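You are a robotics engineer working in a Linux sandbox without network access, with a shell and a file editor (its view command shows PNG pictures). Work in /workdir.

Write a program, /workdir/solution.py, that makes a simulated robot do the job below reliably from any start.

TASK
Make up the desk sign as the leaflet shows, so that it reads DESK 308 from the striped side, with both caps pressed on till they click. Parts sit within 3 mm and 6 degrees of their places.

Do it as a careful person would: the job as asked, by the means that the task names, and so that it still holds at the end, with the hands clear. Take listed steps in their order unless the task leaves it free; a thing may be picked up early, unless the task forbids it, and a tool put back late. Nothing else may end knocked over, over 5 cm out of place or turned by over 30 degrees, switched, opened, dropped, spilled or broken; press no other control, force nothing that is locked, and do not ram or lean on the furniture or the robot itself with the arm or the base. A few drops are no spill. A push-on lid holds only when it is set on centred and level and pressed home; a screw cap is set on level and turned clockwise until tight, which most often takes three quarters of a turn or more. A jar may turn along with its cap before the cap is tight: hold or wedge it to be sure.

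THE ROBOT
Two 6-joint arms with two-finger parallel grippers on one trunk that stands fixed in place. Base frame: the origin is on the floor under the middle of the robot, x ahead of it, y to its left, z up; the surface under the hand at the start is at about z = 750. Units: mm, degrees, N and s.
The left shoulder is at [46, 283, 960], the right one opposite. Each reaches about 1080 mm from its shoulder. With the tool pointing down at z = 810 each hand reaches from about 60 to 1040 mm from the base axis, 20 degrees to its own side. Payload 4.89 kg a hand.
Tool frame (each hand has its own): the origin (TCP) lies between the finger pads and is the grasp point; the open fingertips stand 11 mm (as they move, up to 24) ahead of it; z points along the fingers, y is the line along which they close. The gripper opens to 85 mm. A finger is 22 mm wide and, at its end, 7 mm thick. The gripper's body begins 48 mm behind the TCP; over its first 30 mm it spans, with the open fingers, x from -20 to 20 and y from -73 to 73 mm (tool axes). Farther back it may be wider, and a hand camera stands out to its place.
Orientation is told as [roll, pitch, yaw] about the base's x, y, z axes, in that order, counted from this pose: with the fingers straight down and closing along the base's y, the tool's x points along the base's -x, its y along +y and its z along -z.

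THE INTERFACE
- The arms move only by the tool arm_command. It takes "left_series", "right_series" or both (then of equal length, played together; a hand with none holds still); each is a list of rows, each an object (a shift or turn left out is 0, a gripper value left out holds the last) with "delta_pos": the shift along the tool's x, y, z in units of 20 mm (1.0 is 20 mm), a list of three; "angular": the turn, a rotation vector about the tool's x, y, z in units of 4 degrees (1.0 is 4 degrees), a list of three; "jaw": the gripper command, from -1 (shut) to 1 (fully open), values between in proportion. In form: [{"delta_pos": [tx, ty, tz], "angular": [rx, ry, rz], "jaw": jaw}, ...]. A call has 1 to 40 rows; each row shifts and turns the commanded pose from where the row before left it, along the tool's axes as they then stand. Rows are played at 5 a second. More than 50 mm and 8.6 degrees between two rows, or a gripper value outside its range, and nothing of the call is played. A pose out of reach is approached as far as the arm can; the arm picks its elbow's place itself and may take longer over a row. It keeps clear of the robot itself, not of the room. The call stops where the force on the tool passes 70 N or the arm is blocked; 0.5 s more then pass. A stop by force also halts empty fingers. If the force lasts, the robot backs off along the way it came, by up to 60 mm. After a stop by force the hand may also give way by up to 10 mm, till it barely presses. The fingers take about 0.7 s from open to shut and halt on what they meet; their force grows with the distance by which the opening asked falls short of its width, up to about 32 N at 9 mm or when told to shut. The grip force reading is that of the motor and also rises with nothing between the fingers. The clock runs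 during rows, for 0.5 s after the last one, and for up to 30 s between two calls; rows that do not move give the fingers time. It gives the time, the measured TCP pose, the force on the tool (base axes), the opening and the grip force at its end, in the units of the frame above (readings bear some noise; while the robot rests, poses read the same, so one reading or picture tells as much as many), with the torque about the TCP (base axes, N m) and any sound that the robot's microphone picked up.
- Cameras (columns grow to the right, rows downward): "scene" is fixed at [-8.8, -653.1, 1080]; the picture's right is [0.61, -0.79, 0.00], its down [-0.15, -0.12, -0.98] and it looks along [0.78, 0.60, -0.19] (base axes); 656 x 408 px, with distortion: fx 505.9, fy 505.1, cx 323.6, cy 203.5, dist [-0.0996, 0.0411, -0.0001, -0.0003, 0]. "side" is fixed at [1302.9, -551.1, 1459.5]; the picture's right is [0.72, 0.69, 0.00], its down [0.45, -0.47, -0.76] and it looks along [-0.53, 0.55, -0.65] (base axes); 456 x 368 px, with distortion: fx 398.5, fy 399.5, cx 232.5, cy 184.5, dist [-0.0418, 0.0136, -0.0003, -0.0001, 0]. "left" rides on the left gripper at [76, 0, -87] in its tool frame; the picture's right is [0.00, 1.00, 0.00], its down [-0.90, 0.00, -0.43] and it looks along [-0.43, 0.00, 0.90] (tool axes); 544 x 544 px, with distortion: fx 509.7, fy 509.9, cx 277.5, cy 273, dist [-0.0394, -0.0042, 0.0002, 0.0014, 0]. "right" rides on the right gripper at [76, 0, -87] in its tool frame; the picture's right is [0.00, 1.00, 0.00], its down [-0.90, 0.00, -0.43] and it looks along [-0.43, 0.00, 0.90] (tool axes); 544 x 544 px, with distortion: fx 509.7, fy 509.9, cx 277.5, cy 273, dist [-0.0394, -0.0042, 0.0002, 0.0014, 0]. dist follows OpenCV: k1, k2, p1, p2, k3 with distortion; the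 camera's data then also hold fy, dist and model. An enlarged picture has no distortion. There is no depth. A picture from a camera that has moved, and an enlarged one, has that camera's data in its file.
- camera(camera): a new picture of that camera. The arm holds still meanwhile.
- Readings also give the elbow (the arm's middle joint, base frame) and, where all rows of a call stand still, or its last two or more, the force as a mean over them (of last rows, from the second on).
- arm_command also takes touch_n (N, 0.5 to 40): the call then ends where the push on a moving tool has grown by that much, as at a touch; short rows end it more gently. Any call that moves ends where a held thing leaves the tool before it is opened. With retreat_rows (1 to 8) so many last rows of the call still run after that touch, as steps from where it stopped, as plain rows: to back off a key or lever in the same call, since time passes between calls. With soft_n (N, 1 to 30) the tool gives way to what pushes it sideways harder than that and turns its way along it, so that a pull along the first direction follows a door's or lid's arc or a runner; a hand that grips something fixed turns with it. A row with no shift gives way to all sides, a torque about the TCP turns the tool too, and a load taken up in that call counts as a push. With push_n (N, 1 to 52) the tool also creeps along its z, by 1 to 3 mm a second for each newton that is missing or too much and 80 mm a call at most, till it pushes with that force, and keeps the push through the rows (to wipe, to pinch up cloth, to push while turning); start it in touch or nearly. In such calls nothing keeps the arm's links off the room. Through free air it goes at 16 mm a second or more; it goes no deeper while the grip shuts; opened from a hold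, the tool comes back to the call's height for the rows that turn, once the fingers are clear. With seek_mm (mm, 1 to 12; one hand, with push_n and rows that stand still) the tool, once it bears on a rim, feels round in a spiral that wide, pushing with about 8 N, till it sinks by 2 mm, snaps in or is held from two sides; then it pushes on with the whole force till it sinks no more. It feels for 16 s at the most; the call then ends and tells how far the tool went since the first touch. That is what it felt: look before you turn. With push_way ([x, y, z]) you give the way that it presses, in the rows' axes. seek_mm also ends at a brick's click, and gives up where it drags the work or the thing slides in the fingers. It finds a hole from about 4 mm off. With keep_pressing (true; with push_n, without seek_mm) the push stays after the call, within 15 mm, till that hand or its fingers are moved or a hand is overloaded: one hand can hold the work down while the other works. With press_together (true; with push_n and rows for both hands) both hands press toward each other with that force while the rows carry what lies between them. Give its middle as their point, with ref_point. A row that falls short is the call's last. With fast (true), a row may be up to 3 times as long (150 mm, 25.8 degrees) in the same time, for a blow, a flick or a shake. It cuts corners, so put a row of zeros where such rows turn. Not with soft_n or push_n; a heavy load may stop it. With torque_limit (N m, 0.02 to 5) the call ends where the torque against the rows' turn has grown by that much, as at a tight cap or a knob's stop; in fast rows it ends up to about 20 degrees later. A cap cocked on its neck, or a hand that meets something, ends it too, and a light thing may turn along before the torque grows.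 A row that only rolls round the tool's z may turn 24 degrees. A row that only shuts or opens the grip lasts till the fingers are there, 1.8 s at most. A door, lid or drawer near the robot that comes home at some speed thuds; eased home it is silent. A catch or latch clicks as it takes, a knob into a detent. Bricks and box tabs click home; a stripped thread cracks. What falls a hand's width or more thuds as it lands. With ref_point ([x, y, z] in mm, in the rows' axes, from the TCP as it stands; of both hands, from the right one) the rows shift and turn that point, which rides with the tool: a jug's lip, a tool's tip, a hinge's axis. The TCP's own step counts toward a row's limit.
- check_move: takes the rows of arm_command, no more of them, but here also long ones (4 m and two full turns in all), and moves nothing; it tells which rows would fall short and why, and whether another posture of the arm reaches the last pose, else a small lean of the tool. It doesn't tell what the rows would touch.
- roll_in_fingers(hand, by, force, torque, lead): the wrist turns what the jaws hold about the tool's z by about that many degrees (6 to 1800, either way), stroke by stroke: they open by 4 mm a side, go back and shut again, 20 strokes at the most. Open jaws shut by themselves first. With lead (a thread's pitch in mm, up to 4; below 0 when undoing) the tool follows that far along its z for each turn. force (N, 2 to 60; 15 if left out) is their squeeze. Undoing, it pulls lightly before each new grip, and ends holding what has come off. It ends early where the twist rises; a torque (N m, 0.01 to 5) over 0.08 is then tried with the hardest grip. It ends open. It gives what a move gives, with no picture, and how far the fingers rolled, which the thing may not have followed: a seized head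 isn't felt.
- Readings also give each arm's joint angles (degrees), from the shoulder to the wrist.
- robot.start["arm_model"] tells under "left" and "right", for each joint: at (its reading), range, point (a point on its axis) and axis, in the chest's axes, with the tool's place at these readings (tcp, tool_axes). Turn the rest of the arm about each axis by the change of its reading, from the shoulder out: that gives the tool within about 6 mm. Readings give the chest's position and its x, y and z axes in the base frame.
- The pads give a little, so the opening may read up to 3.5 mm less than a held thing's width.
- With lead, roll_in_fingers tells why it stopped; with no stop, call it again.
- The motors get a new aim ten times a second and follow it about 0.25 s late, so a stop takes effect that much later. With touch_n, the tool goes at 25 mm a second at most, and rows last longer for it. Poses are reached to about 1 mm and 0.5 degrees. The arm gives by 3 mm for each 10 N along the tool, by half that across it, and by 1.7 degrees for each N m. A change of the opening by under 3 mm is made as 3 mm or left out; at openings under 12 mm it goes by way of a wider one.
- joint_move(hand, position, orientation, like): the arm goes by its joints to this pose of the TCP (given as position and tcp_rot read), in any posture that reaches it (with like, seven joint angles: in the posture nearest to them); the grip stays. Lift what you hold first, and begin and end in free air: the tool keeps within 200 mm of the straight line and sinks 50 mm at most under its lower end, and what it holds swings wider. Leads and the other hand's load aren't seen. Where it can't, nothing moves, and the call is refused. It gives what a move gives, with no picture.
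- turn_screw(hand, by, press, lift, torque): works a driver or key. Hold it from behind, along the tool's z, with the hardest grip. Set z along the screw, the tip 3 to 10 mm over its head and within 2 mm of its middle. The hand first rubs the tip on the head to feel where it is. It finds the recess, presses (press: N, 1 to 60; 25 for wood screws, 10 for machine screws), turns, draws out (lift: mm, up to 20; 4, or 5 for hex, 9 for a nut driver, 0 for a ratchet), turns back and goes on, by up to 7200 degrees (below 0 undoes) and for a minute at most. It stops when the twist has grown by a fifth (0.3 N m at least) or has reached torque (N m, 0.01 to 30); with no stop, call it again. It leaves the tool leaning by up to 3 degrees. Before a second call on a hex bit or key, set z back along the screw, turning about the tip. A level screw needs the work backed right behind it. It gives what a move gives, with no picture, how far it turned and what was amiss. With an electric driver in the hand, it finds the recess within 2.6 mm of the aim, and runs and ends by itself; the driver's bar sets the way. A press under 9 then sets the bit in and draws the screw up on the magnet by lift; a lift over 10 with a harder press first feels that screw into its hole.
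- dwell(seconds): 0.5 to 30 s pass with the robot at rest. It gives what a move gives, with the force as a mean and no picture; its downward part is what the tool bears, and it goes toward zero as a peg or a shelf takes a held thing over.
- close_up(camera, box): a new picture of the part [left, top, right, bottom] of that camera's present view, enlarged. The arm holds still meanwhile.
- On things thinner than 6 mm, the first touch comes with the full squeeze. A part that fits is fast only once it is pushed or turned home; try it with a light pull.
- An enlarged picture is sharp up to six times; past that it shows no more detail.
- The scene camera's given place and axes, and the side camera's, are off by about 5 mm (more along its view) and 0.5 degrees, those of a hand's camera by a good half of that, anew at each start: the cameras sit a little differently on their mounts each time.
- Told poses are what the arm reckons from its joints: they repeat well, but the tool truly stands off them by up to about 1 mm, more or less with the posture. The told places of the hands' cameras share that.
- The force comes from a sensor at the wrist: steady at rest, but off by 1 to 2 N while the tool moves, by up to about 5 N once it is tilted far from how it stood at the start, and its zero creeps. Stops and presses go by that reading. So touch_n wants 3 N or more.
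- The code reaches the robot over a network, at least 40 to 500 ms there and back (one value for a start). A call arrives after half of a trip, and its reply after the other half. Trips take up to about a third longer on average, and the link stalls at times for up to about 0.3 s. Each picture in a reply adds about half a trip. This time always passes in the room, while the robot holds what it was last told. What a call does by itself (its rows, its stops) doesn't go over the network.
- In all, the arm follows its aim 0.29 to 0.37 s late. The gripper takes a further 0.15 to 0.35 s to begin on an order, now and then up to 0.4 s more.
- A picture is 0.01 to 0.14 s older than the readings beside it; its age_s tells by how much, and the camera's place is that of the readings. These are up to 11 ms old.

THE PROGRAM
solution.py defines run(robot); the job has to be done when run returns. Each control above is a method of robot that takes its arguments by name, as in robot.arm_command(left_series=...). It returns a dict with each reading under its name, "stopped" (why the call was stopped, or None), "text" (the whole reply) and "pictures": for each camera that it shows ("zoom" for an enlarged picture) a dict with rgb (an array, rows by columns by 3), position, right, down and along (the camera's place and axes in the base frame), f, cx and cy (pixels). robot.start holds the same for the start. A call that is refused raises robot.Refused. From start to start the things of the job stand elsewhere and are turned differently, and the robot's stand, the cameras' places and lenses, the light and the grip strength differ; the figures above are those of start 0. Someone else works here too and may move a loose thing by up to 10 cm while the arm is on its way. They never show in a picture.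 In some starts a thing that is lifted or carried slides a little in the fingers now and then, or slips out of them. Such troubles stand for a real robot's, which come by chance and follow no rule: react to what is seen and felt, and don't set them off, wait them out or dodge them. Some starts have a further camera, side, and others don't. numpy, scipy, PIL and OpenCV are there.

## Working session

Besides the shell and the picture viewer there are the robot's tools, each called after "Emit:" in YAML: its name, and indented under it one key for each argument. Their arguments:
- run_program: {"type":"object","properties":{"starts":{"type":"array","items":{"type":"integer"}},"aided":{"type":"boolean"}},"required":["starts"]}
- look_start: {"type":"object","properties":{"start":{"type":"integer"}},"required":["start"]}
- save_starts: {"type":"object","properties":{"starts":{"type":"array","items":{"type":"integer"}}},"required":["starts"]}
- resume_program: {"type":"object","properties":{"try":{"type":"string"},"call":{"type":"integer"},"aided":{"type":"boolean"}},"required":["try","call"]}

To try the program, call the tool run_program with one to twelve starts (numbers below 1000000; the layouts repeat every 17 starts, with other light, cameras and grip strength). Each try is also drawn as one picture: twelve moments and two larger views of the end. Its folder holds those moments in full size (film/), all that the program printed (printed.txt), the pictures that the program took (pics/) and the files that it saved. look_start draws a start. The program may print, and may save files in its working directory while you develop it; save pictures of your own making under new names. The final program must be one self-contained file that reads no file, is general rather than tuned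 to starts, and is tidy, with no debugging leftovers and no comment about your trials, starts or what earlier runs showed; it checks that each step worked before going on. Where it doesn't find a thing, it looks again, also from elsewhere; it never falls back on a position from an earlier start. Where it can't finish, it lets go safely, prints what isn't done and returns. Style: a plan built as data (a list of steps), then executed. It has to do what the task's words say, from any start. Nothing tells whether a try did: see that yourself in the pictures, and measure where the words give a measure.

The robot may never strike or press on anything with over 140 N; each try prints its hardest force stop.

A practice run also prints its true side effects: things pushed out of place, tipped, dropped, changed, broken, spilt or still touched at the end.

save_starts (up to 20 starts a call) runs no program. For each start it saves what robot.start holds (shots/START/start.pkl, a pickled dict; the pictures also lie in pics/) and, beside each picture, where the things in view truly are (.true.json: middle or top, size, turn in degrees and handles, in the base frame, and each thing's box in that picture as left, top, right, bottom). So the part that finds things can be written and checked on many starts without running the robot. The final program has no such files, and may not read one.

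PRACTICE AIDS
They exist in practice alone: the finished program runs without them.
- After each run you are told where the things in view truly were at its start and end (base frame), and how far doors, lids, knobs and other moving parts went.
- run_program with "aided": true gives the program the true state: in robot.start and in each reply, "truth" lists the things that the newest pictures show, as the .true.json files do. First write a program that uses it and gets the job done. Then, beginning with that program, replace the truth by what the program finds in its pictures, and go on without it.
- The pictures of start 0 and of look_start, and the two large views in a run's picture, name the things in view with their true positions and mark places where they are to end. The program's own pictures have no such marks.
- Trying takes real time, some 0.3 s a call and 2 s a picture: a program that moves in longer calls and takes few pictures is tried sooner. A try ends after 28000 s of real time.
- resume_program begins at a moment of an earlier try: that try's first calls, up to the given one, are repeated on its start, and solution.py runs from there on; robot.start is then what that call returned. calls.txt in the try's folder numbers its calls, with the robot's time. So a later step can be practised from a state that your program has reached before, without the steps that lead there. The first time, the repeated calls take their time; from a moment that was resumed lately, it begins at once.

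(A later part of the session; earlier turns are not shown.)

```bash
cd /workdir; cat build.sh; wc -l src/*.py dev/*.py; cat src/1_geometry.py src/2_vision.py
```

```text
#!/bin/bash
# build.sh [extra dev files...]  -> solution.py
cd /workdir
python3 - "$@" <<'PY'
import glob,sys
parts=[open(f).read().rstrip('\n') for f in sorted(glob.glob('src/[0-9]*.py'))+sys.argv[1:]]
open('solution.py','w').write('\n\n\n'.join(parts)+'\n')
PY
python3 -m py_compile solution.py && wc -l solution.py; rm -rf __pycache__
  276 src/1_geometry.py
  201 src/2_vision.py
  258 src/3_finding.py
  236 src/4_motion.py
  117 src/5_planning.py
  324 src/6_job.py
   46 dev/base0.py
   13 dev/handshape.py
   75 dev/harness.py
   47 dev/lib.py
   19 dev/m2.py
   35 dev/m3.py
   89 dev/meas.py
   13 dev/ortho.py
   36 dev/p_survey.py
    9 dev/showfit.py
   29 dev/t1.py
    8 dev/t2.py
   24 dev/t3.py
   22 dev/t4.py
    7 dev/t5.py
   16 dev/t6.py
   13 dev/t7.py
 1913 total
"""Makes up the desk sign: DESK 3 0 8 into the stand, the top rail over the pins, both caps pressed home.

Everything is found with the hand cameras, by fitting the parts' edges to the pictures. Lengths are
in mm, angles in degrees and forces in N; a pose is a 4 x 4 matrix. In a part's own axes x runs along
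the text, z is up, and the printed or striped side faces -y.
"""
import functools
import itertools
from collections import namedtuple
from dataclasses import dataclass

import cv2
import numpy as np
from scipy import ndimage
from scipy.optimize import least_squares
from scipy.spatial.transform import Rotation

# ---------------------------------------------------------------------------------------------------
# The plan
# ---------------------------------------------------------------------------------------------------

# seat: the part's middle in the stand's axes; depth: how far it goes into its slot or onto its pin.
Step = namedtuple('Step', 'name part seat depth clicks')

PLAN = [
    Step('the DESK tile in its slot', 'DESK', (-58.2, 0, 44), 11, False),
    Step('the 3 tile in its slot', '3', (4.6, 0, 44), 11, False),
    Step('the 0 tile in its slot', '0', (43.4, 0, 44), 11, False),
    Step('the 8 tile in its slot', '8', (82.2, 0, 44), 11, False),
    Step('the top rail on the posts', 'rail', (0, 0, 75), 22, False),
    Step('the left cap pressed on', 'cap', (-110, 0, 89.75), 8, True),
    Step('the right cap pressed on', 'cap', (110, 0, 89.75), 8, True),
]

DESK = 750.0


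class Trouble(Exception):
    """Something did not go as expected; the desk has to be looked over again."""


# ---------------------------------------------------------------------------------------------------
# Geometry
# ---------------------------------------------------------------------------------------------------

X, Y, Z = np.eye(3)


def norm(vectors):
    return np.linalg.norm(vectors, axis=-1)


def unit(vectors):
    return vectors / np.maximum(norm(vectors), 1e-9)[..., None]


def frame(position=(0, 0, 0), turn=(0, 0, 0)):
    """A pose from a position and either a rotation vector or a rotation matrix."""
    pose = np.eye(4)
    pose[:3, :3] = turn if np.ndim(turn) == 2 else cv2.Rodrigues(np.radians(turn))[0]
    pose[:3, 3] = position
    return pose


def inverse(pose):
    return frame(-pose[:3, 3] @ pose[:3, :3], pose[:3, :3].T)


def apply(pose, points):
    return np.asarray(points) @ pose[:3, :3].T + pose[:3, 3]


def shifted(pose, shift):
    return frame(pose[:3, 3] + shift, pose[:3, :3])


def turned(pose, turn, about):
    return frame(about, turn) @ shifted(pose, -np.asarray(about))


def turn_of(pose):
    return Rotation.from_matrix(pose[:3, :3]).as_rotvec(degrees=True)


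def bearing(vector):
    return np.degrees(np.arctan2(vector[1], vector[0]))


Box = namedtuple('Box', 'pose half')


def box(corner, opposite):
    return Box(frame(np.add(corner, opposite) / 2), np.abs(np.subtract(opposite, corner)) / 2)


def placed(boxes, pose):
    return [Box(pose @ each.pose, each.half) for each in boxes]


def surface(solid, spacing):
    """A grid of points over the faces of a box, its corners included."""
    grid = np.array(list(itertools.product(
        *(np.linspace(-half, half, 2 + int(2 * half / spacing)) for half in solid.half))))
    return apply(solid.pose, grid[(np.abs(grid) >= solid.half - 1e-6).any(axis=1)])


def distances(points, boxes):
    """For each point, the distance to the nearest box (0 inside one)."""
    nearest = np.full(len(points), np.inf)
    for pose, half in boxes:
        outside = np.abs((points - pose[:3, 3]) @ pose[:3, :3]) - half
        nearest = np.minimum(nearest, norm(np.maximum(outside, 0)))
    return nearest


def near(boxes, point, reach):
    return [solid for solid in boxes if distances(point[None], [solid])[0] < reach]


def hidden(points, eye, boxes, inset=0.0):
    """For each point, whether a box lies between it and the eye."""
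    covered = np.zeros(len(points), bool)
    for pose, half in boxes:
        start = (points - pose[:3, 3]) @ pose[:3, :3]
        way = (eye - points) @ pose[:3, :3] + 1e-9
        near, far = (inset - half - start) / way, (half - inset - start) / way
        enter, leave = np.minimum(near, far).max(axis=1), np.maximum(near, far).min(axis=1)
        covered |= (enter < leave) & (leave > 0) & (enter < 1)
    return covered


# ---------------------------------------------------------------------------------------------------
# The shapes of the things
# ---------------------------------------------------------------------------------------------------

def line(start, end, spacing, dark=None):
    """Samples of an edge, as rows of: point, direction, way to its dark side (zero if not known)."""
    start, end = np.array(start, float), np.array(end, float)
    count = max(1, round(norm(end - start) / spacing))
    points = start + (np.arange(count)[:, None] + 0.5) / count * (end - start)
    inward = 0 * points if dark is None else unit(dark - points)
    return np.hstack([points, np.tile(unit(end - start), (count, 1)), inward])


def loop(corners, dark=False):
    """Samples round a closed outline; short sides are sampled more densely than long ones."""
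    corners = np.array(corners, float)
    return np.vstack([line(a, b, np.clip(norm(b - a) / 14, 0.9, 6), corners.mean(axis=0) if dark else None)
                      for a, b in zip(corners, np.roll(corners, 1, axis=0))])


def rectangle(x0, x1, y0, y1, z, dark=False):
    return loop([(x0, y0, z), (x1, y0, z), (x1, y1, z), (x0, y1, z)], dark)


def ring(middle, radius, count):
    angles = np.arange(count) * 2 * np.pi / count
    return middle + radius * np.stack([np.cos(angles), np.sin(angles), 0 * angles], axis=1)


def creases(solid, inset):
    """Samples of the twelve edges of a box."""
    x, y, z = solid.half - inset
    rows = [rectangle(-x, x, -y, y, level) for level in (-z, z)]
    rows += [line((a, b, -z), (a, b, z), z / 6) for a in (-x, x) for b in (-y, y)]
    return np.vstack(rows) + np.r_[solid.pose[:3, 3], np.zeros(6)]


@dataclass(eq=False)
class Shape:
    """A dark convex thing is known by the outline of its hull, any other by its marked edges."""
    boxes: list
    edges: np.ndarray = None
    hull: np.ndarray = None

    @property
    def half(self):
        return self.boxes[0].half

    def outline(self, camera):
        """Edge samples as seen by a camera whose pose is given in the shape's axes."""
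        if self.hull is None:
            return self.edges
        seen = apply(inverse(camera), self.hull)
        flat = 1000 * seen[:, :2] / np.maximum(seen[:, 2:], 1)
        return loop(self.hull[cv2.convexHull(flat.astype(np.float32), returnPoints=False)[:, 0]], dark=True)


def stand_shape():
    posts = [box((side * 102, -8, 12), (side * 118, 8, 68)) for side in (-1, 1)]
    pins = [box((side * 107, -3, 68), (side * 113, 3, 90)) for side in (-1, 1)]
    edges = [rectangle(-118, 118, -31, -23, 12.2, dark=True)] + [creases(post, 0.15) for post in posts]
    edges += [line((-102, y, 27), (102, y, 27), 8) for y in (-7.65, 7.65)]
    edges += [rectangle(a, b, -2.8, 2.8, 27) for a, b in ((-100.6, -15.8), (-13.8, 23), (25, 61.8), (63.8, 100.6))]
    return Shape([box((-128, -36, 0), (128, 36, 12)), box((-103, -8, 10), (103, 8, 27))] + posts + pins,
                 edges=np.vstack(edges))


def tile_shape(width):
    half = np.array([width / 2, 2.5, 28])
    corners = np.array(list(itertools.product((-1, 1), repeat=3)))
    return Shape([box(-half, half)], hull=np.vstack([corners * (half - 0.55 * (1 - axis)) for axis in (X, Y, Z)]))


def rail_shape():
    bar = box((-118, -8, -7), (118, 8, 7))
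    holes = [loop(ring((x, 0, z), 3.35, 20), dark=True) for x in (-110, 110) for z in (-7, 7)]
    groove = [line((-100, y, -7), (100, y, -7), 5) for y in (-2.85, 2.85)]
    return Shape([bar], edges=np.vstack([creases(bar, 0.25)] + holes + groove))


def cap_shape():
    profile = ((7.9, -7.75), (7.9, 5.2), (7.4, 6.4), (4.5, 7.4), (1, 7.75))
    return Shape([box((-7.8, -7.8, -7.75), (7.8, 7.8, 7.75))],
                 hull=np.vstack([ring(z * Z, radius, 40) for radius, z in profile]))


def block_shape(length):
    wood = box((-length / 2, -24, 0), (length / 2, 24, 18))
    return Shape([wood], edges=creases(wood, 0.3))


STAND, RAIL, CAP = stand_shape(), rail_shape(), cap_shape()
WORD_TILE, DIGIT_TILE = tile_shape(84), tile_shape(36)
TILES = (WORD_TILE, DIGIT_TILE)
BLOCK_SLOTS = {
    block_shape(210): ((-75, DIGIT_TILE), (0, WORD_TILE), (75, DIGIT_TILE)),
    block_shape(170): ((-55, DIGIT_TILE), (0, DIGIT_TILE), (55, DIGIT_TILE)),
}


def shape_of(part):
    return {'DESK': WORD_TILE, 'rail': RAIL, 'cap': CAP}.get(part, DIGIT_TILE)


@dataclass(eq=False)
class Thing:
    shape: Shape
    pose: np.ndarray
    label: str = ''

    @property
    def position(self):
        return self.pose[:3, 3]

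    @property
    def corners(self):
        return np.vstack([surface(solid, 1000) for solid in solids([self])])


def solids(things):
    return [solid for thing in things for solid in placed(thing.shape.boxes, thing.pose)]


def fingertip(opening):
    """How far the fingertips stand ahead of the TCP."""
    return np.sqrt(57 ** 2 - (opening / 2 - 6) ** 2) - 33


def gripper_boxes(opening):
    """The gripper in its tool's axes, the two pads first."""
    gap, tip = opening / 2, fingertip(opening)
    finger = [(11, gap, gap + 7, tip - 37.5, tip), (8, gap + 7, gap + 13, tip - 40, tip - 6),
              (14, gap + 0.5, gap + 29, tip - 56, tip - 37), (19.5, min(gap + 1, 7), max(gap + 14, 20), -84, tip - 56),
              (6, 20, max(63, gap + 32), -94, tip - 50)]
    return ([box((-x, side * y0, z0), (x, side * y1, z1)) for x, y0, y1, z0, z1 in finger for side in (-1, 1)]
            + [box((-20, -42, -100), (20, 42, -48)), box((-38, -38, -190), (38, 38, -100)),
               box((-55, -17, -122), (-30, 17, -84))])


CAMERA = frame((76, 0, -87), np.array([[0, 1, 0], [-0.9025, 0, -0.4307], [-0.4307, 0, 0.9025]]).T)
CAMERA_BOX = Box(CAMERA @ frame((0, 0, -14)), np.array([15, 14, 14]))

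# Where chair, partition and divider may be.
ROOM = [box((0, -900, 0), (410, 900, DESK + 125)), box((1215, -900, 0), (1500, 900, DESK + 290)),
        box((480, -900, 0), (1500, -690, DESK + 225))]
# ---------------------------------------------------------------------------------------------------
# Pictures, and fitting shapes to them
# ---------------------------------------------------------------------------------------------------

class View:
    """An undistorted picture. mount, the true camera in the told camera's axes, is shared with the hand."""

    def __init__(self, picture, mount, blockers):
        axes = np.array([picture['right'], picture['down'], picture['along']]).T
        self.told = frame(picture['position'], Rotation.from_matrix(axes).as_matrix())
        self.mount, self.blockers = mount, blockers
        self.focal = picture['f']
        self.centre = np.array([picture['cx'], picture['cy']]) - 0.5
        self.rgb = np.asarray(picture['rgb'], np.float32)

    @property
    def camera(self):
        return self.told @ self.mount

    @property
    def eye(self):
        return self.camera[:3, 3]

    def scale(self, point):
        """Pixels to the mm at a point."""
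        return self.focal / max((point - self.eye) @ self.camera[:3, 2], 30)

    def project(self, points, camera=None):
        seen = apply(inverse(self.camera if camera is None else camera), points)
        return seen[..., :2] / np.maximum(seen[..., 2:], 1) * self.focal + self.centre

    def ray(self, pixels):
        flat = (np.asarray(pixels) - self.centre) / self.focal
        return unit(flat @ self.camera[:3, :2].T + self.camera[:3, 2])

    def ground(self, pixels, height):
        """Where the pixels' rays meet the level plane so far above the desk."""
        way = self.ray(pixels)
        return self.eye + way * (DESK + height - self.eye[2]) / np.minimum(way[..., 2:], -0.05)

    def beside(self, boxes, margin):
        """1 where the picture shows none of the boxes."""
        rows, columns = self.rgb.shape[:2]
        pixels = np.stack(np.meshgrid(np.arange(1.5, columns, 4), np.arange(1.5, rows, 4)), axis=-1)
        covered = hidden(self.eye + 2000 * self.ray(pixels).reshape(-1, 3), self.eye, boxes, -margin)
        return np.float32(cv2.resize(np.float32(covered).reshape(pixels.shape[:2]), (columns, rows)) < 0.1)

    def clear(self):
        """1 where the picture shows something else than the gripper or its own rim."""
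        return np.pad(self.beside(self.blockers, 1.2)[3:-3, 3:-3], 3)

    def dark(self):
        """1 where the picture is far darker than the desk, as tiles and caps are, with print and glints filled in."""
        red = cv2.GaussianBlur(self.rgb[..., 0], (0, 0), 0.8)
        patches = ndimage.label(red > 0.47 * np.percentile(red[self.clear > 0], 75))[0]
        small = np.bincount(patches.ravel()) < 500 * self.scale(self.ground(self.centre, 20)) ** 2
        return np.float32((patches == 0) | small[patches]) * self.clear

    def sees(self, points, boxes=()):
        return (self.value(self.clear, points) > 0) & ~hidden(points, self.eye, boxes, 0.45)

    def value(self, image, points):
        """An image's values at the pixels that show the points."""
        pixels = np.clip(np.rint(self.project(points)), 0, np.array(image.shape[1::-1]) - 1).astype(int)
        return image[pixels[..., 1], pixels[..., 0]]

    def sample(self, pixels, image=None):
        """The picture's values (or another image's) at a two-dimensional array of pixels."""
        return cv2.remap(self.rgb if image is None else image, pixels.astype(np.float32), None,
                         cv2.INTER_LINEAR, borderMode=cv2.BORDER_REPLICATE)


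def nudged(pose, change):
    """The pose after a small shift and turn in its own axes."""
    return pose @ frame(change[:3], change[3:])


class Trace:
    """How strong an edge the picture has at each distance across a shape's visible edges."""

    STEP = 0.5
    FAINT = 0.018

    def __init__(self, view, shape, pose, reach, boxes):
        rows = shape.outline(inverse(pose) @ view.camera)
        own = placed(shape.boxes, pose) if shape.hull is None else []
        rows = rows[view.sees(apply(pose, rows[:, :3]), list(boxes) + own)]
        self.view, self.points = view, rows[:, :3]
        if not len(rows):
            return
        self.scale = view.scale(apply(pose, self.points.mean(axis=0)))
        self.pixels = view.project(apply(pose, self.points))
        along = unit(view.project(apply(pose, self.points + 0.1 * rows[:, 3:6])) - self.pixels)
        self.across = along[:, ::-1] * (1, -1)
        darker = np.sign(self.offsets(view.project(apply(pose, self.points + 0.1 * rows[:, 6:]))))
        self.slopes = np.stack([self.offsets(view.project(apply(nudged(pose, change), self.points))) / 0.1
                                for change in 0.1 * np.eye(6)], axis=1)

        self.middle = int((reach * self.scale + 5) / self.STEP)
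        steps = np.arange(-self.middle, self.middle + 1) * self.STEP
        lines = self.pixels[:, None] + steps[:, None] * self.across[:, None]
        profile = np.mean([view.sample(lines + side * along[:, None]) for side in (-1.5, -0.5, 0.5, 1.5)], axis=0)
        rise = ndimage.gaussian_filter1d(profile, 1.6, axis=1, order=1) / self.STEP
        rise /= profile.mean(axis=(1, 2), keepdims=True) + 40
        self.strength = np.sqrt((rise ** 2).mean(axis=2)) * (darker[:, None] * rise.sum(axis=2) <= 0)

    def offsets(self, pixels):
        return ((pixels - self.pixels) * self.across).sum(axis=1)

    def merit(self, changes, slack):
        """For each change of pose, how many samples come within slack (mm) of an edge."""
        clear = self.strength ** 2 / (self.strength ** 2 + (2.5 * self.FAINT) ** 2)
        width = 1 + 2 * int(slack * self.scale / self.STEP)
        clear = ndimage.uniform_filter1d(ndimage.maximum_filter1d(clear, width, axis=1), width, axis=1)
        index = np.rint(changes @ self.slopes.T / self.STEP + self.middle).astype(int)
        return clear[np.arange(len(clear)), np.clip(index, 0, 2 * self.middle)].sum(axis=1)

    def snap(self, slack):
        """Picks the edge that is strong and near for each sample; found is nan where there is none."""
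        low, mid, high = self.strength[:, :-2], self.strength[:, 1:-1], self.strength[:, 2:]
        place = np.arange(1 - self.middle, self.middle) + (low - high) / np.minimum(2 * (low - 2 * mid + high), -1e-9)
        away = place * self.STEP / max(slack * self.scale, 1.2)
        peaks = (mid > low) & (mid >= high) & (mid > self.FAINT) & (np.abs(away) < 2)
        best = np.arange(len(mid)), np.where(peaks, mid / (1 + away ** 2), 0).argmax(axis=1)
        self.found = np.where(peaks[best], place[best] * self.STEP, np.nan)
        return self

    def misses(self, pose, camera=None):
        """Pixels between the shape's edges at this pose and the edges found; nan where there is none."""
        return self.offsets(self.view.project(apply(pose, self.points), camera)) - self.found

    def hits(self, pose):
        return np.abs(self.misses(pose)) < max(0.9, 0.35 * self.scale)


def trace_all(views, shape, pose, reach, boxes):
    traces = [Trace(view, shape, pose, reach, boxes) for view in views]
    return [trace for trace in traces if len(trace.points) >= 8]


def solve(misses, spread):
    """The changes, each about as large as its spread, that bring the misses to zero, outliers aside."""
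    spread = np.array(spread, float)
    free = np.eye(len(spread))[spread > 0] * spread

    def residuals(values):
        off = np.nan_to_num(np.concatenate(misses(values @ free))) / 0.5
        return np.r_[np.sign(off) * np.sqrt(np.log1p(off ** 2)), 2 * values]

    def slopes(values):
        here = residuals(values)
        return np.stack([(residuals(values + step) - here) / 1e-4 for step in 1e-4 * np.eye(len(free))], axis=1)

    return least_squares(residuals, np.zeros(len(free)), slopes, max_nfev=30).x @ free


# support: the share of the visible edge samples that were found; weakest: the same for the worst-fixed direction.
Fit = namedtuple('Fit', 'pose support weakest samples traces', defaults=(0.0, 0.0, 0, ()))


def fit(shape, pose, views, spread, boxes=()):
    """Fits a shape to the views. spread: how far off the pose may be along and about its own axes."""
    spread = np.array(spread, float)
    lever = np.radians([norm(np.delete(shape.half, axis)) for axis in range(3)])
    doubt = max(spread[:3].max(), (spread[3:] * lever).max())
    random = np.random.default_rng(0)
    share = 1.0
    while share * doubt > 0.7:
        traces = trace_all(views, shape, pose, 2 * share * doubt, boxes)
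        if not traces:
            return Fit(pose)
        changes = random.uniform(-share, share, (2500, 6)) * spread
        merit = sum(trace.merit(changes, share * doubt / 9) for trace in traces)
        pose = nudged(pose, changes[merit.argmax()])
        share /= 3
    for slack in (0.6, 0.3):
        traces = [trace.snap(slack) for trace in trace_all(views, shape, pose, 2 * slack, boxes)]
        if not traces:
            return Fit(pose)
        pose = nudged(pose, solve(lambda change: [trace.misses(nudged(pose, change)) for trace in traces], spread))
    hits = np.concatenate([trace.hits(pose) for trace in traces])
    weight = unit(np.vstack([trace.slopes[:, :3] for trace in traces]))[:, spread[:3] >= 1] ** 2
    weakest = (hits @ weight / (weight.sum(axis=0) + 0.5)).min(initial=1.0)
    return Fit(pose, hits.mean(), weakest, len(hits), traces)


def calibrate(fits, mount):
    """Corrects a camera's mount so that fits of one level thing from several sides agree; gives its pose."""
    traces = [each.traces[0] for each in fits]
    pose = frame(np.r_[fits[0].pose[:2, 3], DESK], bearing(fits[0].pose[:3, 0]) * Z)

    def misses(change):
        return [trace.misses(nudged(pose, change[:6]), trace.view.told @ nudged(mount, change[6:])) for trace in traces]

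    spread = np.array([20, 20, 0.3, 0, 0, 5, 4, 4, 6, 0.4, 0.4, 0.4])
    rough = solve(lambda change: [each / 12 for each in misses(change)], spread)
    change = rough + solve(lambda change: misses(rough + change), spread / 4)
    mount[:] = nudged(mount, change[6:])
    return nudged(pose, change[:6])
```

```bash
cd /workdir; cat src/3_finding.py
```

```text
# ---------------------------------------------------------------------------------------------------
# Finding the things
# ---------------------------------------------------------------------------------------------------

# The tiles' print, 2 mm to a character; its middle lies 4 mm above the tile's.
PRINT = """
    ...#####...  ...#####...  ...#####...  .#########.  ...#####...  ............................
    ..#######..  ..#######..  .########..  .#########.  ..#######..  ............................
    .#########.  .#########.  .#########.  .#########.  .#########.  ............................
    .###...###.  .###...###.  .###...###.  .###.......  .###...###.  ............................
    .......###.  ####...####  .###...###.  .###.......  .###.......  .#####...####..####..##..##.
    ......###..  ###.....###  .####.####.  .########..  .###.###...  .######..##...##.###.##.##..
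    ....####...  ###.....###  ..#######..  .#########.  .#########.  .#...##..#....###....##.##..
    ....#####..  ###.....###  .#########.  .####..###.  .#########.  .#....#..####..####..####...
    ......####.  ###.....###  .###...###.  .......####  .###...###.  .#...##..##......###.####...
    .......###.  ####...####  .###...###.  .......####  .###...###.  .##..##..#....##..##.##.##..
    .###...###.  .###...###.  .###...###.  .###...###.  .###...###.  .#####...####..####..##..##.
    .#########.  .#########.  .#########.  .#########.  .#########.  .###.....####...##....#...#.
    ..#######..  ..#######..  .########..  ..#######..  ..#######..  ............................
    ...#####...  ...#####...  ...#####...  ...#####...  ...#####...  ............................
"""
GLYPHS = {label: np.float32([[mark == '#' for mark in row] for row in rows]) for label, rows in
          zip(('3', '0', '8', '5', '6', 'DESK'), zip(*(row.split() for row in PRINT.strip().splitlines())))}

CELL = 2.0
GRID = np.stack(np.meshgrid(np.arange(370, 1250, CELL), np.arange(-690, 690, CELL), [DESK], indexing='ij'), -1)[:, :, 0]


def find_leaflet(views):
    """The leaflet as a leaning slab, from print that is matched between the views; None if there is none."""
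    sift = cv2.SIFT_create(contrastThreshold=0.02)
    features = [(view, *sift.detectAndCompute(np.uint8(view.rgb.mean(axis=2)), np.uint8(view.clear))) for view in views]
    points = []
    for (a, keys_a, marks_a), (b, keys_b, marks_b) in itertools.combinations(features, 2):
        if min(len(keys_a), len(keys_b)) < 2 or norm(a.eye - b.eye) < 150:
            continue
        for match, second in cv2.BFMatcher().knnMatch(marks_a, marks_b, k=2):
            if match.distance < 0.75 * second.distance:
                rays = np.c_[a.ray(keys_a[match.queryIdx].pt), -b.ray(keys_b[match.trainIdx].pt)]
                ranges = np.linalg.lstsq(rays, b.eye - a.eye, rcond=None)[0]
                point = a.eye + ranges[0] * rays[:, 0]
                if norm(rays @ ranges + a.eye - b.eye) < 10 and 150 < ranges[0] < 1100 and 20 < point[2] - DESK < 280:
                    points.append(point)
    if len(points) < 30:
        return None
    points, faces = np.array(points), []
    for heading in range(0, 360, 2):
        axes = (frame(turn=heading * Z) @ frame(turn=-25 * X))[:3, :3]
        depths = np.sort(points @ axes[:, 1])
        counts = np.searchsorted(depths, depths + 12) - np.arange(len(depths))
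        faces.append((counts.max(), depths[counts.argmax()] + 6, axes))
    _, depth, axes = max(faces, key=lambda face: face[0])
    left, right = np.percentile(points[np.abs(points @ axes[:, 1] - depth) < 6] @ axes[:, 0], (1, 99))
    middle = axes @ ((left + right) / 2, depth, (DESK + 133 - depth * axes[2, 1]) / axes[2, 2])
    half = np.clip(420 - (right - left) / 2, 215, 270)
    return Thing(Shape([box((-half, -6, -150), (half, 150, 152))]), frame(middle, axes), 'leaflet')


def edge_chart(views, height):
    """For eight directions, how well the views agree on an edge over each cell of the desk, at a height."""
    total, count = np.zeros((8, *GRID.shape[:2]), np.float32), 0.5
    for view in views:
        pixels = view.project(GRID + height * Z)
        valid = cv2.erode(np.floor(view.sample(pixels, view.clear)), np.ones((5, 5)))
        shade = cv2.GaussianBlur(np.log(view.sample(pixels, view.rgb.mean(axis=2)) + 20), (0, 0), 0.6)
        size, angle = cv2.cartToPolar(*np.gradient(shade))
        size = valid * size ** 2 / (size ** 2 + 0.04 ** 2)
        for index, layer in enumerate(total):
            agreement = np.maximum(-np.cos(2 * angle - np.float32(index * np.pi / 4)), 0)
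            layer += cv2.dilate(size * agreement ** 2, None)
        count = count + valid
    return np.uint16(100 * total / count)


def likely_poses(shape, views, boxes, lift=0.0):
    """Poses at which the level edges of a shape match the views, best first, none of them within a box."""
    rows = shape.edges[(np.abs(shape.edges[:, 5]) < 0.1) & (shape.edges[:, 2] > 1)]
    rows = rows[::max(1, len(rows) // 100)]
    heights = np.rint(rows[:, 2] + lift)
    rim = int(norm(rows[:, :2]).max() / CELL) + 2
    charts = {height: np.pad(edge_chart(views, height), ((0, 0), (rim, rim), (rim, rim))) for height in set(heights)}
    size = GRID.shape[:2]
    best, headings = np.zeros(size, np.uint16), np.zeros(size)
    for heading in np.arange(0, 360 if shape is STAND else 180, 2.0):
        pose = frame(turn=heading * Z)
        cells = np.rint(apply(pose, rows[:, :3])[:, :2] / CELL).astype(int) + rim
        directions = np.rint(bearing(apply(pose, rows[:, 3:6]).T) / 22.5).astype(int) % 8
        score = np.zeros(size, np.uint16)
        for height, direction, (row, column) in zip(heights, directions, cells):
            score += charts[height][direction, row:row + size[0], column:column + size[1]]
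        headings[score > best] = heading
        best = np.maximum(best, score)
    peaks = np.argwhere((best == ndimage.maximum_filter(best, 15)) & (best > 0.5 * best.max()))
    peaks = [tuple(peak) for peak in peaks[distances(GRID[tuple(peaks.T)] + (lift + 3) * Z, boxes) > 0]]
    return [frame(GRID[peak] + lift * Z, headings[peak] * Z) for peak in sorted(peaks, key=best.item)[:-6:-1]]


def level_spread(pose, shift, turn):
    """The freedom of a thing that stays on what it lies on."""
    up = np.arange(3) == np.abs(pose[2, :3]).argmax()
    return np.r_[shift * ~up, turn * up]


def darkness(points, views, boxes):
    """For each point, the share of the views of it that show it dark, and the number of those views."""
    seen = np.array([view.sees(points, boxes) for view in views])
    dark = np.array([view.value(view.dark, points) for view in views])
    return (dark * seen).sum(axis=0) / np.maximum(seen.sum(axis=0), 1), seen.sum(axis=0)


def is_wood(thing, views):
    points = surface(solids([thing])[0], 8)
    colours = np.vstack([view.value(view.rgb, points[view.sees(points)]) / np.percentile(view.rgb, 70, axis=(0, 1))
                         for view in views])
    return np.mean(colours[:, 0] > 1.35 * colours[:, 2]) > 0.35


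def find_blocks(views, known):
    """The slotted blocks, and the tiles that stand in them."""
    boxes, things = solids(known), []
    for shape, slots in BLOCK_SLOTS.items():
        poses = [pose for pose in likely_poses(shape, views, boxes + solids(things)) if is_wood(Thing(shape, pose), views)]
        fits = [fit(shape, pose, views, (4, 4, 0, 0, 0, 2), boxes) for pose in poses]
        if not fits:
            continue
        block = Thing(shape, max(fits, key=lambda each: each.weakest).pose, 'block')
        things.append(block)
        for x, tile_shape in slots:
            tile = Thing(tile_shape, block.pose @ frame((x, 0, 34)))
            face = surface(Box(tile.pose @ frame(10 * Z), tile_shape.half - (3, 2.5, 13)), 5)
            if darkness(face, views, boxes)[0].mean() > 0.55:
                read_tile(tile, views, boxes)
                things.append(tile)
    return things


def find_rail(views, known):
    """The rail on the desk, or lying across something low; a list of one or none."""
    if any(thing.shape is RAIL for thing in known):
        return []
    boxes = solids(known)
    for lift, spread in ((7, (4, 4, 1.5, 0, 0, 2)), (19, (12, 12, 10, 0, 9, 4)), (36, (16, 16, 12, 0, 18, 5))):
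        fits = [fit(RAIL, pose, views, spread, boxes) for pose in likely_poses(RAIL, views, boxes, lift)]
        fits = [each for each in fits if each.support > 0.4 and each.weakest > 0.3
                and (distances(apply(each.pose, np.outer(np.linspace(-115, 115, 24), X)), boxes) > 3).all()]
        if fits:
            return [Thing(RAIL, max(fits, key=lambda each: each.support).pose, 'rail')]
    return []


def find_spots(views, known):
    """Dark things besides the known ones: upright caps as such, all others as spots, largest first."""
    boxes = solids(known)
    dark_boxes = solids(thing for thing in known if thing.shape.edges is None)
    strange = [cv2.morphologyEx(view.dark * view.beside(dark_boxes, 2), cv2.MORPH_OPEN, np.ones((5, 5))) for view in views]
    cells = GRID[:, :, None] + np.outer(np.arange(4, 100, 5), Z)
    solid = np.zeros(cells.shape[:3], bool)
    for level in range(cells.shape[2]):
        votes = sum(view.sample(view.project(cells[::2, ::2, level]), mask) for view, mask in zip(views, strange))
        patches = ndimage.label(cv2.resize(votes, GRID.shape[1::-1]) > 1.4)[0]
        chosen = (np.bincount(patches.ravel()) < 6000)[patches]
        share, count = darkness(cells[chosen, level], views, boxes)
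        solid[chosen, level] = (share > 0.78) & (count >= 2) & (distances(cells[chosen, level], boxes) > 2)
    groups = ndimage.label(ndimage.binary_dilation(solid, np.ones((3, 3, 1))), np.ones((3, 3, 3)))[0][solid]
    cells, things = cells[solid], []
    for points in sorted((cells[groups == index] for index in set(groups)), key=len, reverse=True):
        low, high, middle = points.min(axis=0) - 3, points.max(axis=0) + 3, points.mean(axis=0)
        borne = np.minimum(distances(points, boxes), points[:, 2] - DESK).min() < 8
        if len(points) < 50 or not borne or (high - low).max() > 140:
            continue
        foot = points[points[:, 2] < low[2] + 9].mean(axis=0)
        cap = fit(CAP, frame(np.r_[foot[:2], DESK + CAP.half[2]]), views, (4, 4, 0, 0, 0, 0), boxes)
        if cap.support > 0.4 and (high - low).max() < 45:
            things.append(Thing(CAP, cap.pose, 'cap'))
        else:
            things.append(Thing(Shape([box(low - middle, high - middle)]), frame(middle), 'spot'))
    return things


def read_tile(tile, views, boxes):
    """Reads a tile's print and turns its axes to match; the label is left empty if no print is seen."""
    readings = [(0.5, '', tile.pose)]
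    for view, turn, (label, glyph) in itertools.product(views, (0 * X, 180 * X, 180 * Y, 180 * Z), GLYPHS.items()):
        pose = tile.pose @ frame(turn=turn)
        facing = -pose[:3, 1] @ unit(view.eye - tile.position)
        if shape_of(label) is not tile.shape or facing < 0.3:
            continue
        model = cv2.GaussianBlur(np.pad(np.kron(glyph, np.ones((2, 2), np.float32)), 2), (0, 0), 0.9)
        down, across = np.indices(np.add(model.shape, 6))
        points = apply(pose, np.stack([across - across.mean(), 0 * down - 2.5, 4 + down.mean() - down], axis=-1))
        if view.sees(points[::4, ::4].reshape(-1, 3), boxes).mean() > 0.85:
            face = view.sample(view.project(points))[..., 1]
            readings.append((cv2.matchTemplate(face, model, cv2.TM_CCOEFF_NORMED).max(), label, pose))
    _, tile.label, tile.pose = max(readings, key=lambda reading: reading[0])


def enclose(shape, middle, views, boxes):
    """The pose near a point at which a dark shape best keeps within the dark of all views."""
    fields = [cv2.distanceTransform(np.uint8(view.dark == 0), cv2.DIST_L2, 3) / view.scale(middle) for view in views]
    marks = shape.hull[:80:5] if shape is CAP else surface(Box(np.eye(4), shape.half - 0.5), 60)
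    random = np.random.default_rng(0)
    turns, places = Rotation.random(2000, random), np.tile(middle, (2000, 1))
    for doubt in np.geomspace(0.3 * shape.half.max(), 0.3, 16):
        turns = Rotation.from_rotvec(random.normal(0, doubt / norm(shape.half), (2000, 3))) * turns
        places = places + random.normal(0, doubt / 2, (2000, 3))
        points = (marks @ turns.as_matrix().transpose(0, 2, 1) + places[:, None]).reshape(-1, 3)
        costs = sum(np.where(view.sees(points, boxes), np.minimum(view.value(field, points), 10), 1 + doubt)
                    for view, field in zip(views, fields)) + np.maximum(DESK - points[:, 2], 0)
        kept = np.repeat(costs.reshape(2000, -1).sum(axis=1).argsort()[:100], 20)
        turns, places = turns[kept], places[kept]
    return frame(places[0], turns[0].as_matrix())


def rested(shape, pose):
    """The pose made exactly level where it nearly is, and then set on the desk or a block's slot if it is near."""
    if shape is CAP and abs(pose[2, 2]) < 0.98:
        pose = pose @ frame(turn=bearing(pose[2, :3]) * Z)
    axis = np.abs(pose[2, :3]).argmax()
    lean = np.degrees(np.cross(pose[:3, axis] * np.sign(pose[2, axis]), Z))
    if norm(lean) > {CAP: 12, RAIL: 1.5}.get(shape, 4):
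        return pose
    pose = turned(pose, lean, pose[:3, 3])
    gap = pose[2, 3] - shape.half[axis] - DESK
    drop = min(gap, gap - 6, key=abs)
    return shifted(pose, -drop * Z) if abs(drop) < 2.5 else pose


def identify(thing, views, boxes):
    """Settles what a thing is and how it lies, from close views of it; tells whether that worked."""
    boxes = near(boxes, thing.position, 160)

    def guesses():
        if thing.shape in (RAIL, CAP, *TILES):
            yield thing.shape, thing.pose
        for shape in () if thing.shape is RAIL else (CAP, DIGIT_TILE, WORD_TILE):
            yield shape, enclose(shape, thing.position, views, boxes)

    for shape, pose in guesses():
        rolls, spread = {RAIL: ((0, 90, 180, 270), (4, 4, 2, 2, 1, 2)),
                         CAP: ((0, 180), (3, 3, 1.5, 4, 4, 0))}.get(shape, ((0,), (3, 3, 2, 3, 3, 3)))
        best = max((fit(shape, pose @ frame(turn=roll * X), views, spread, boxes) for roll in rolls),
                   key=lambda each: (each.support - 0.45) * each.samples)
        if best.support > (0.7 if shape is CAP else 0.5) and best.weakest > 0.35 and best.samples > 22 * len(views):
            thing.shape, thing.pose = shape, rested(shape, best.pose)
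            thing.label = {RAIL: 'rail', CAP: 'cap'}.get(shape, '')
            if shape in TILES:
                read_tile(thing, views, boxes)
            return True
    return False


def free_radius(views):
    """For each cell, how far round it the views show nothing but bare desk."""
    bright, seen = 0, 0
    for view in views:
        pixels = view.project(GRID)
        bright, seen = bright + view.sample(pixels, view.clear - view.dark), seen + view.sample(pixels, view.clear)
    return CELL * ndimage.distance_transform_edt(np.pad(bright > 0.7 * seen + 0.1, 1))[1:-1, 1:-1]
```

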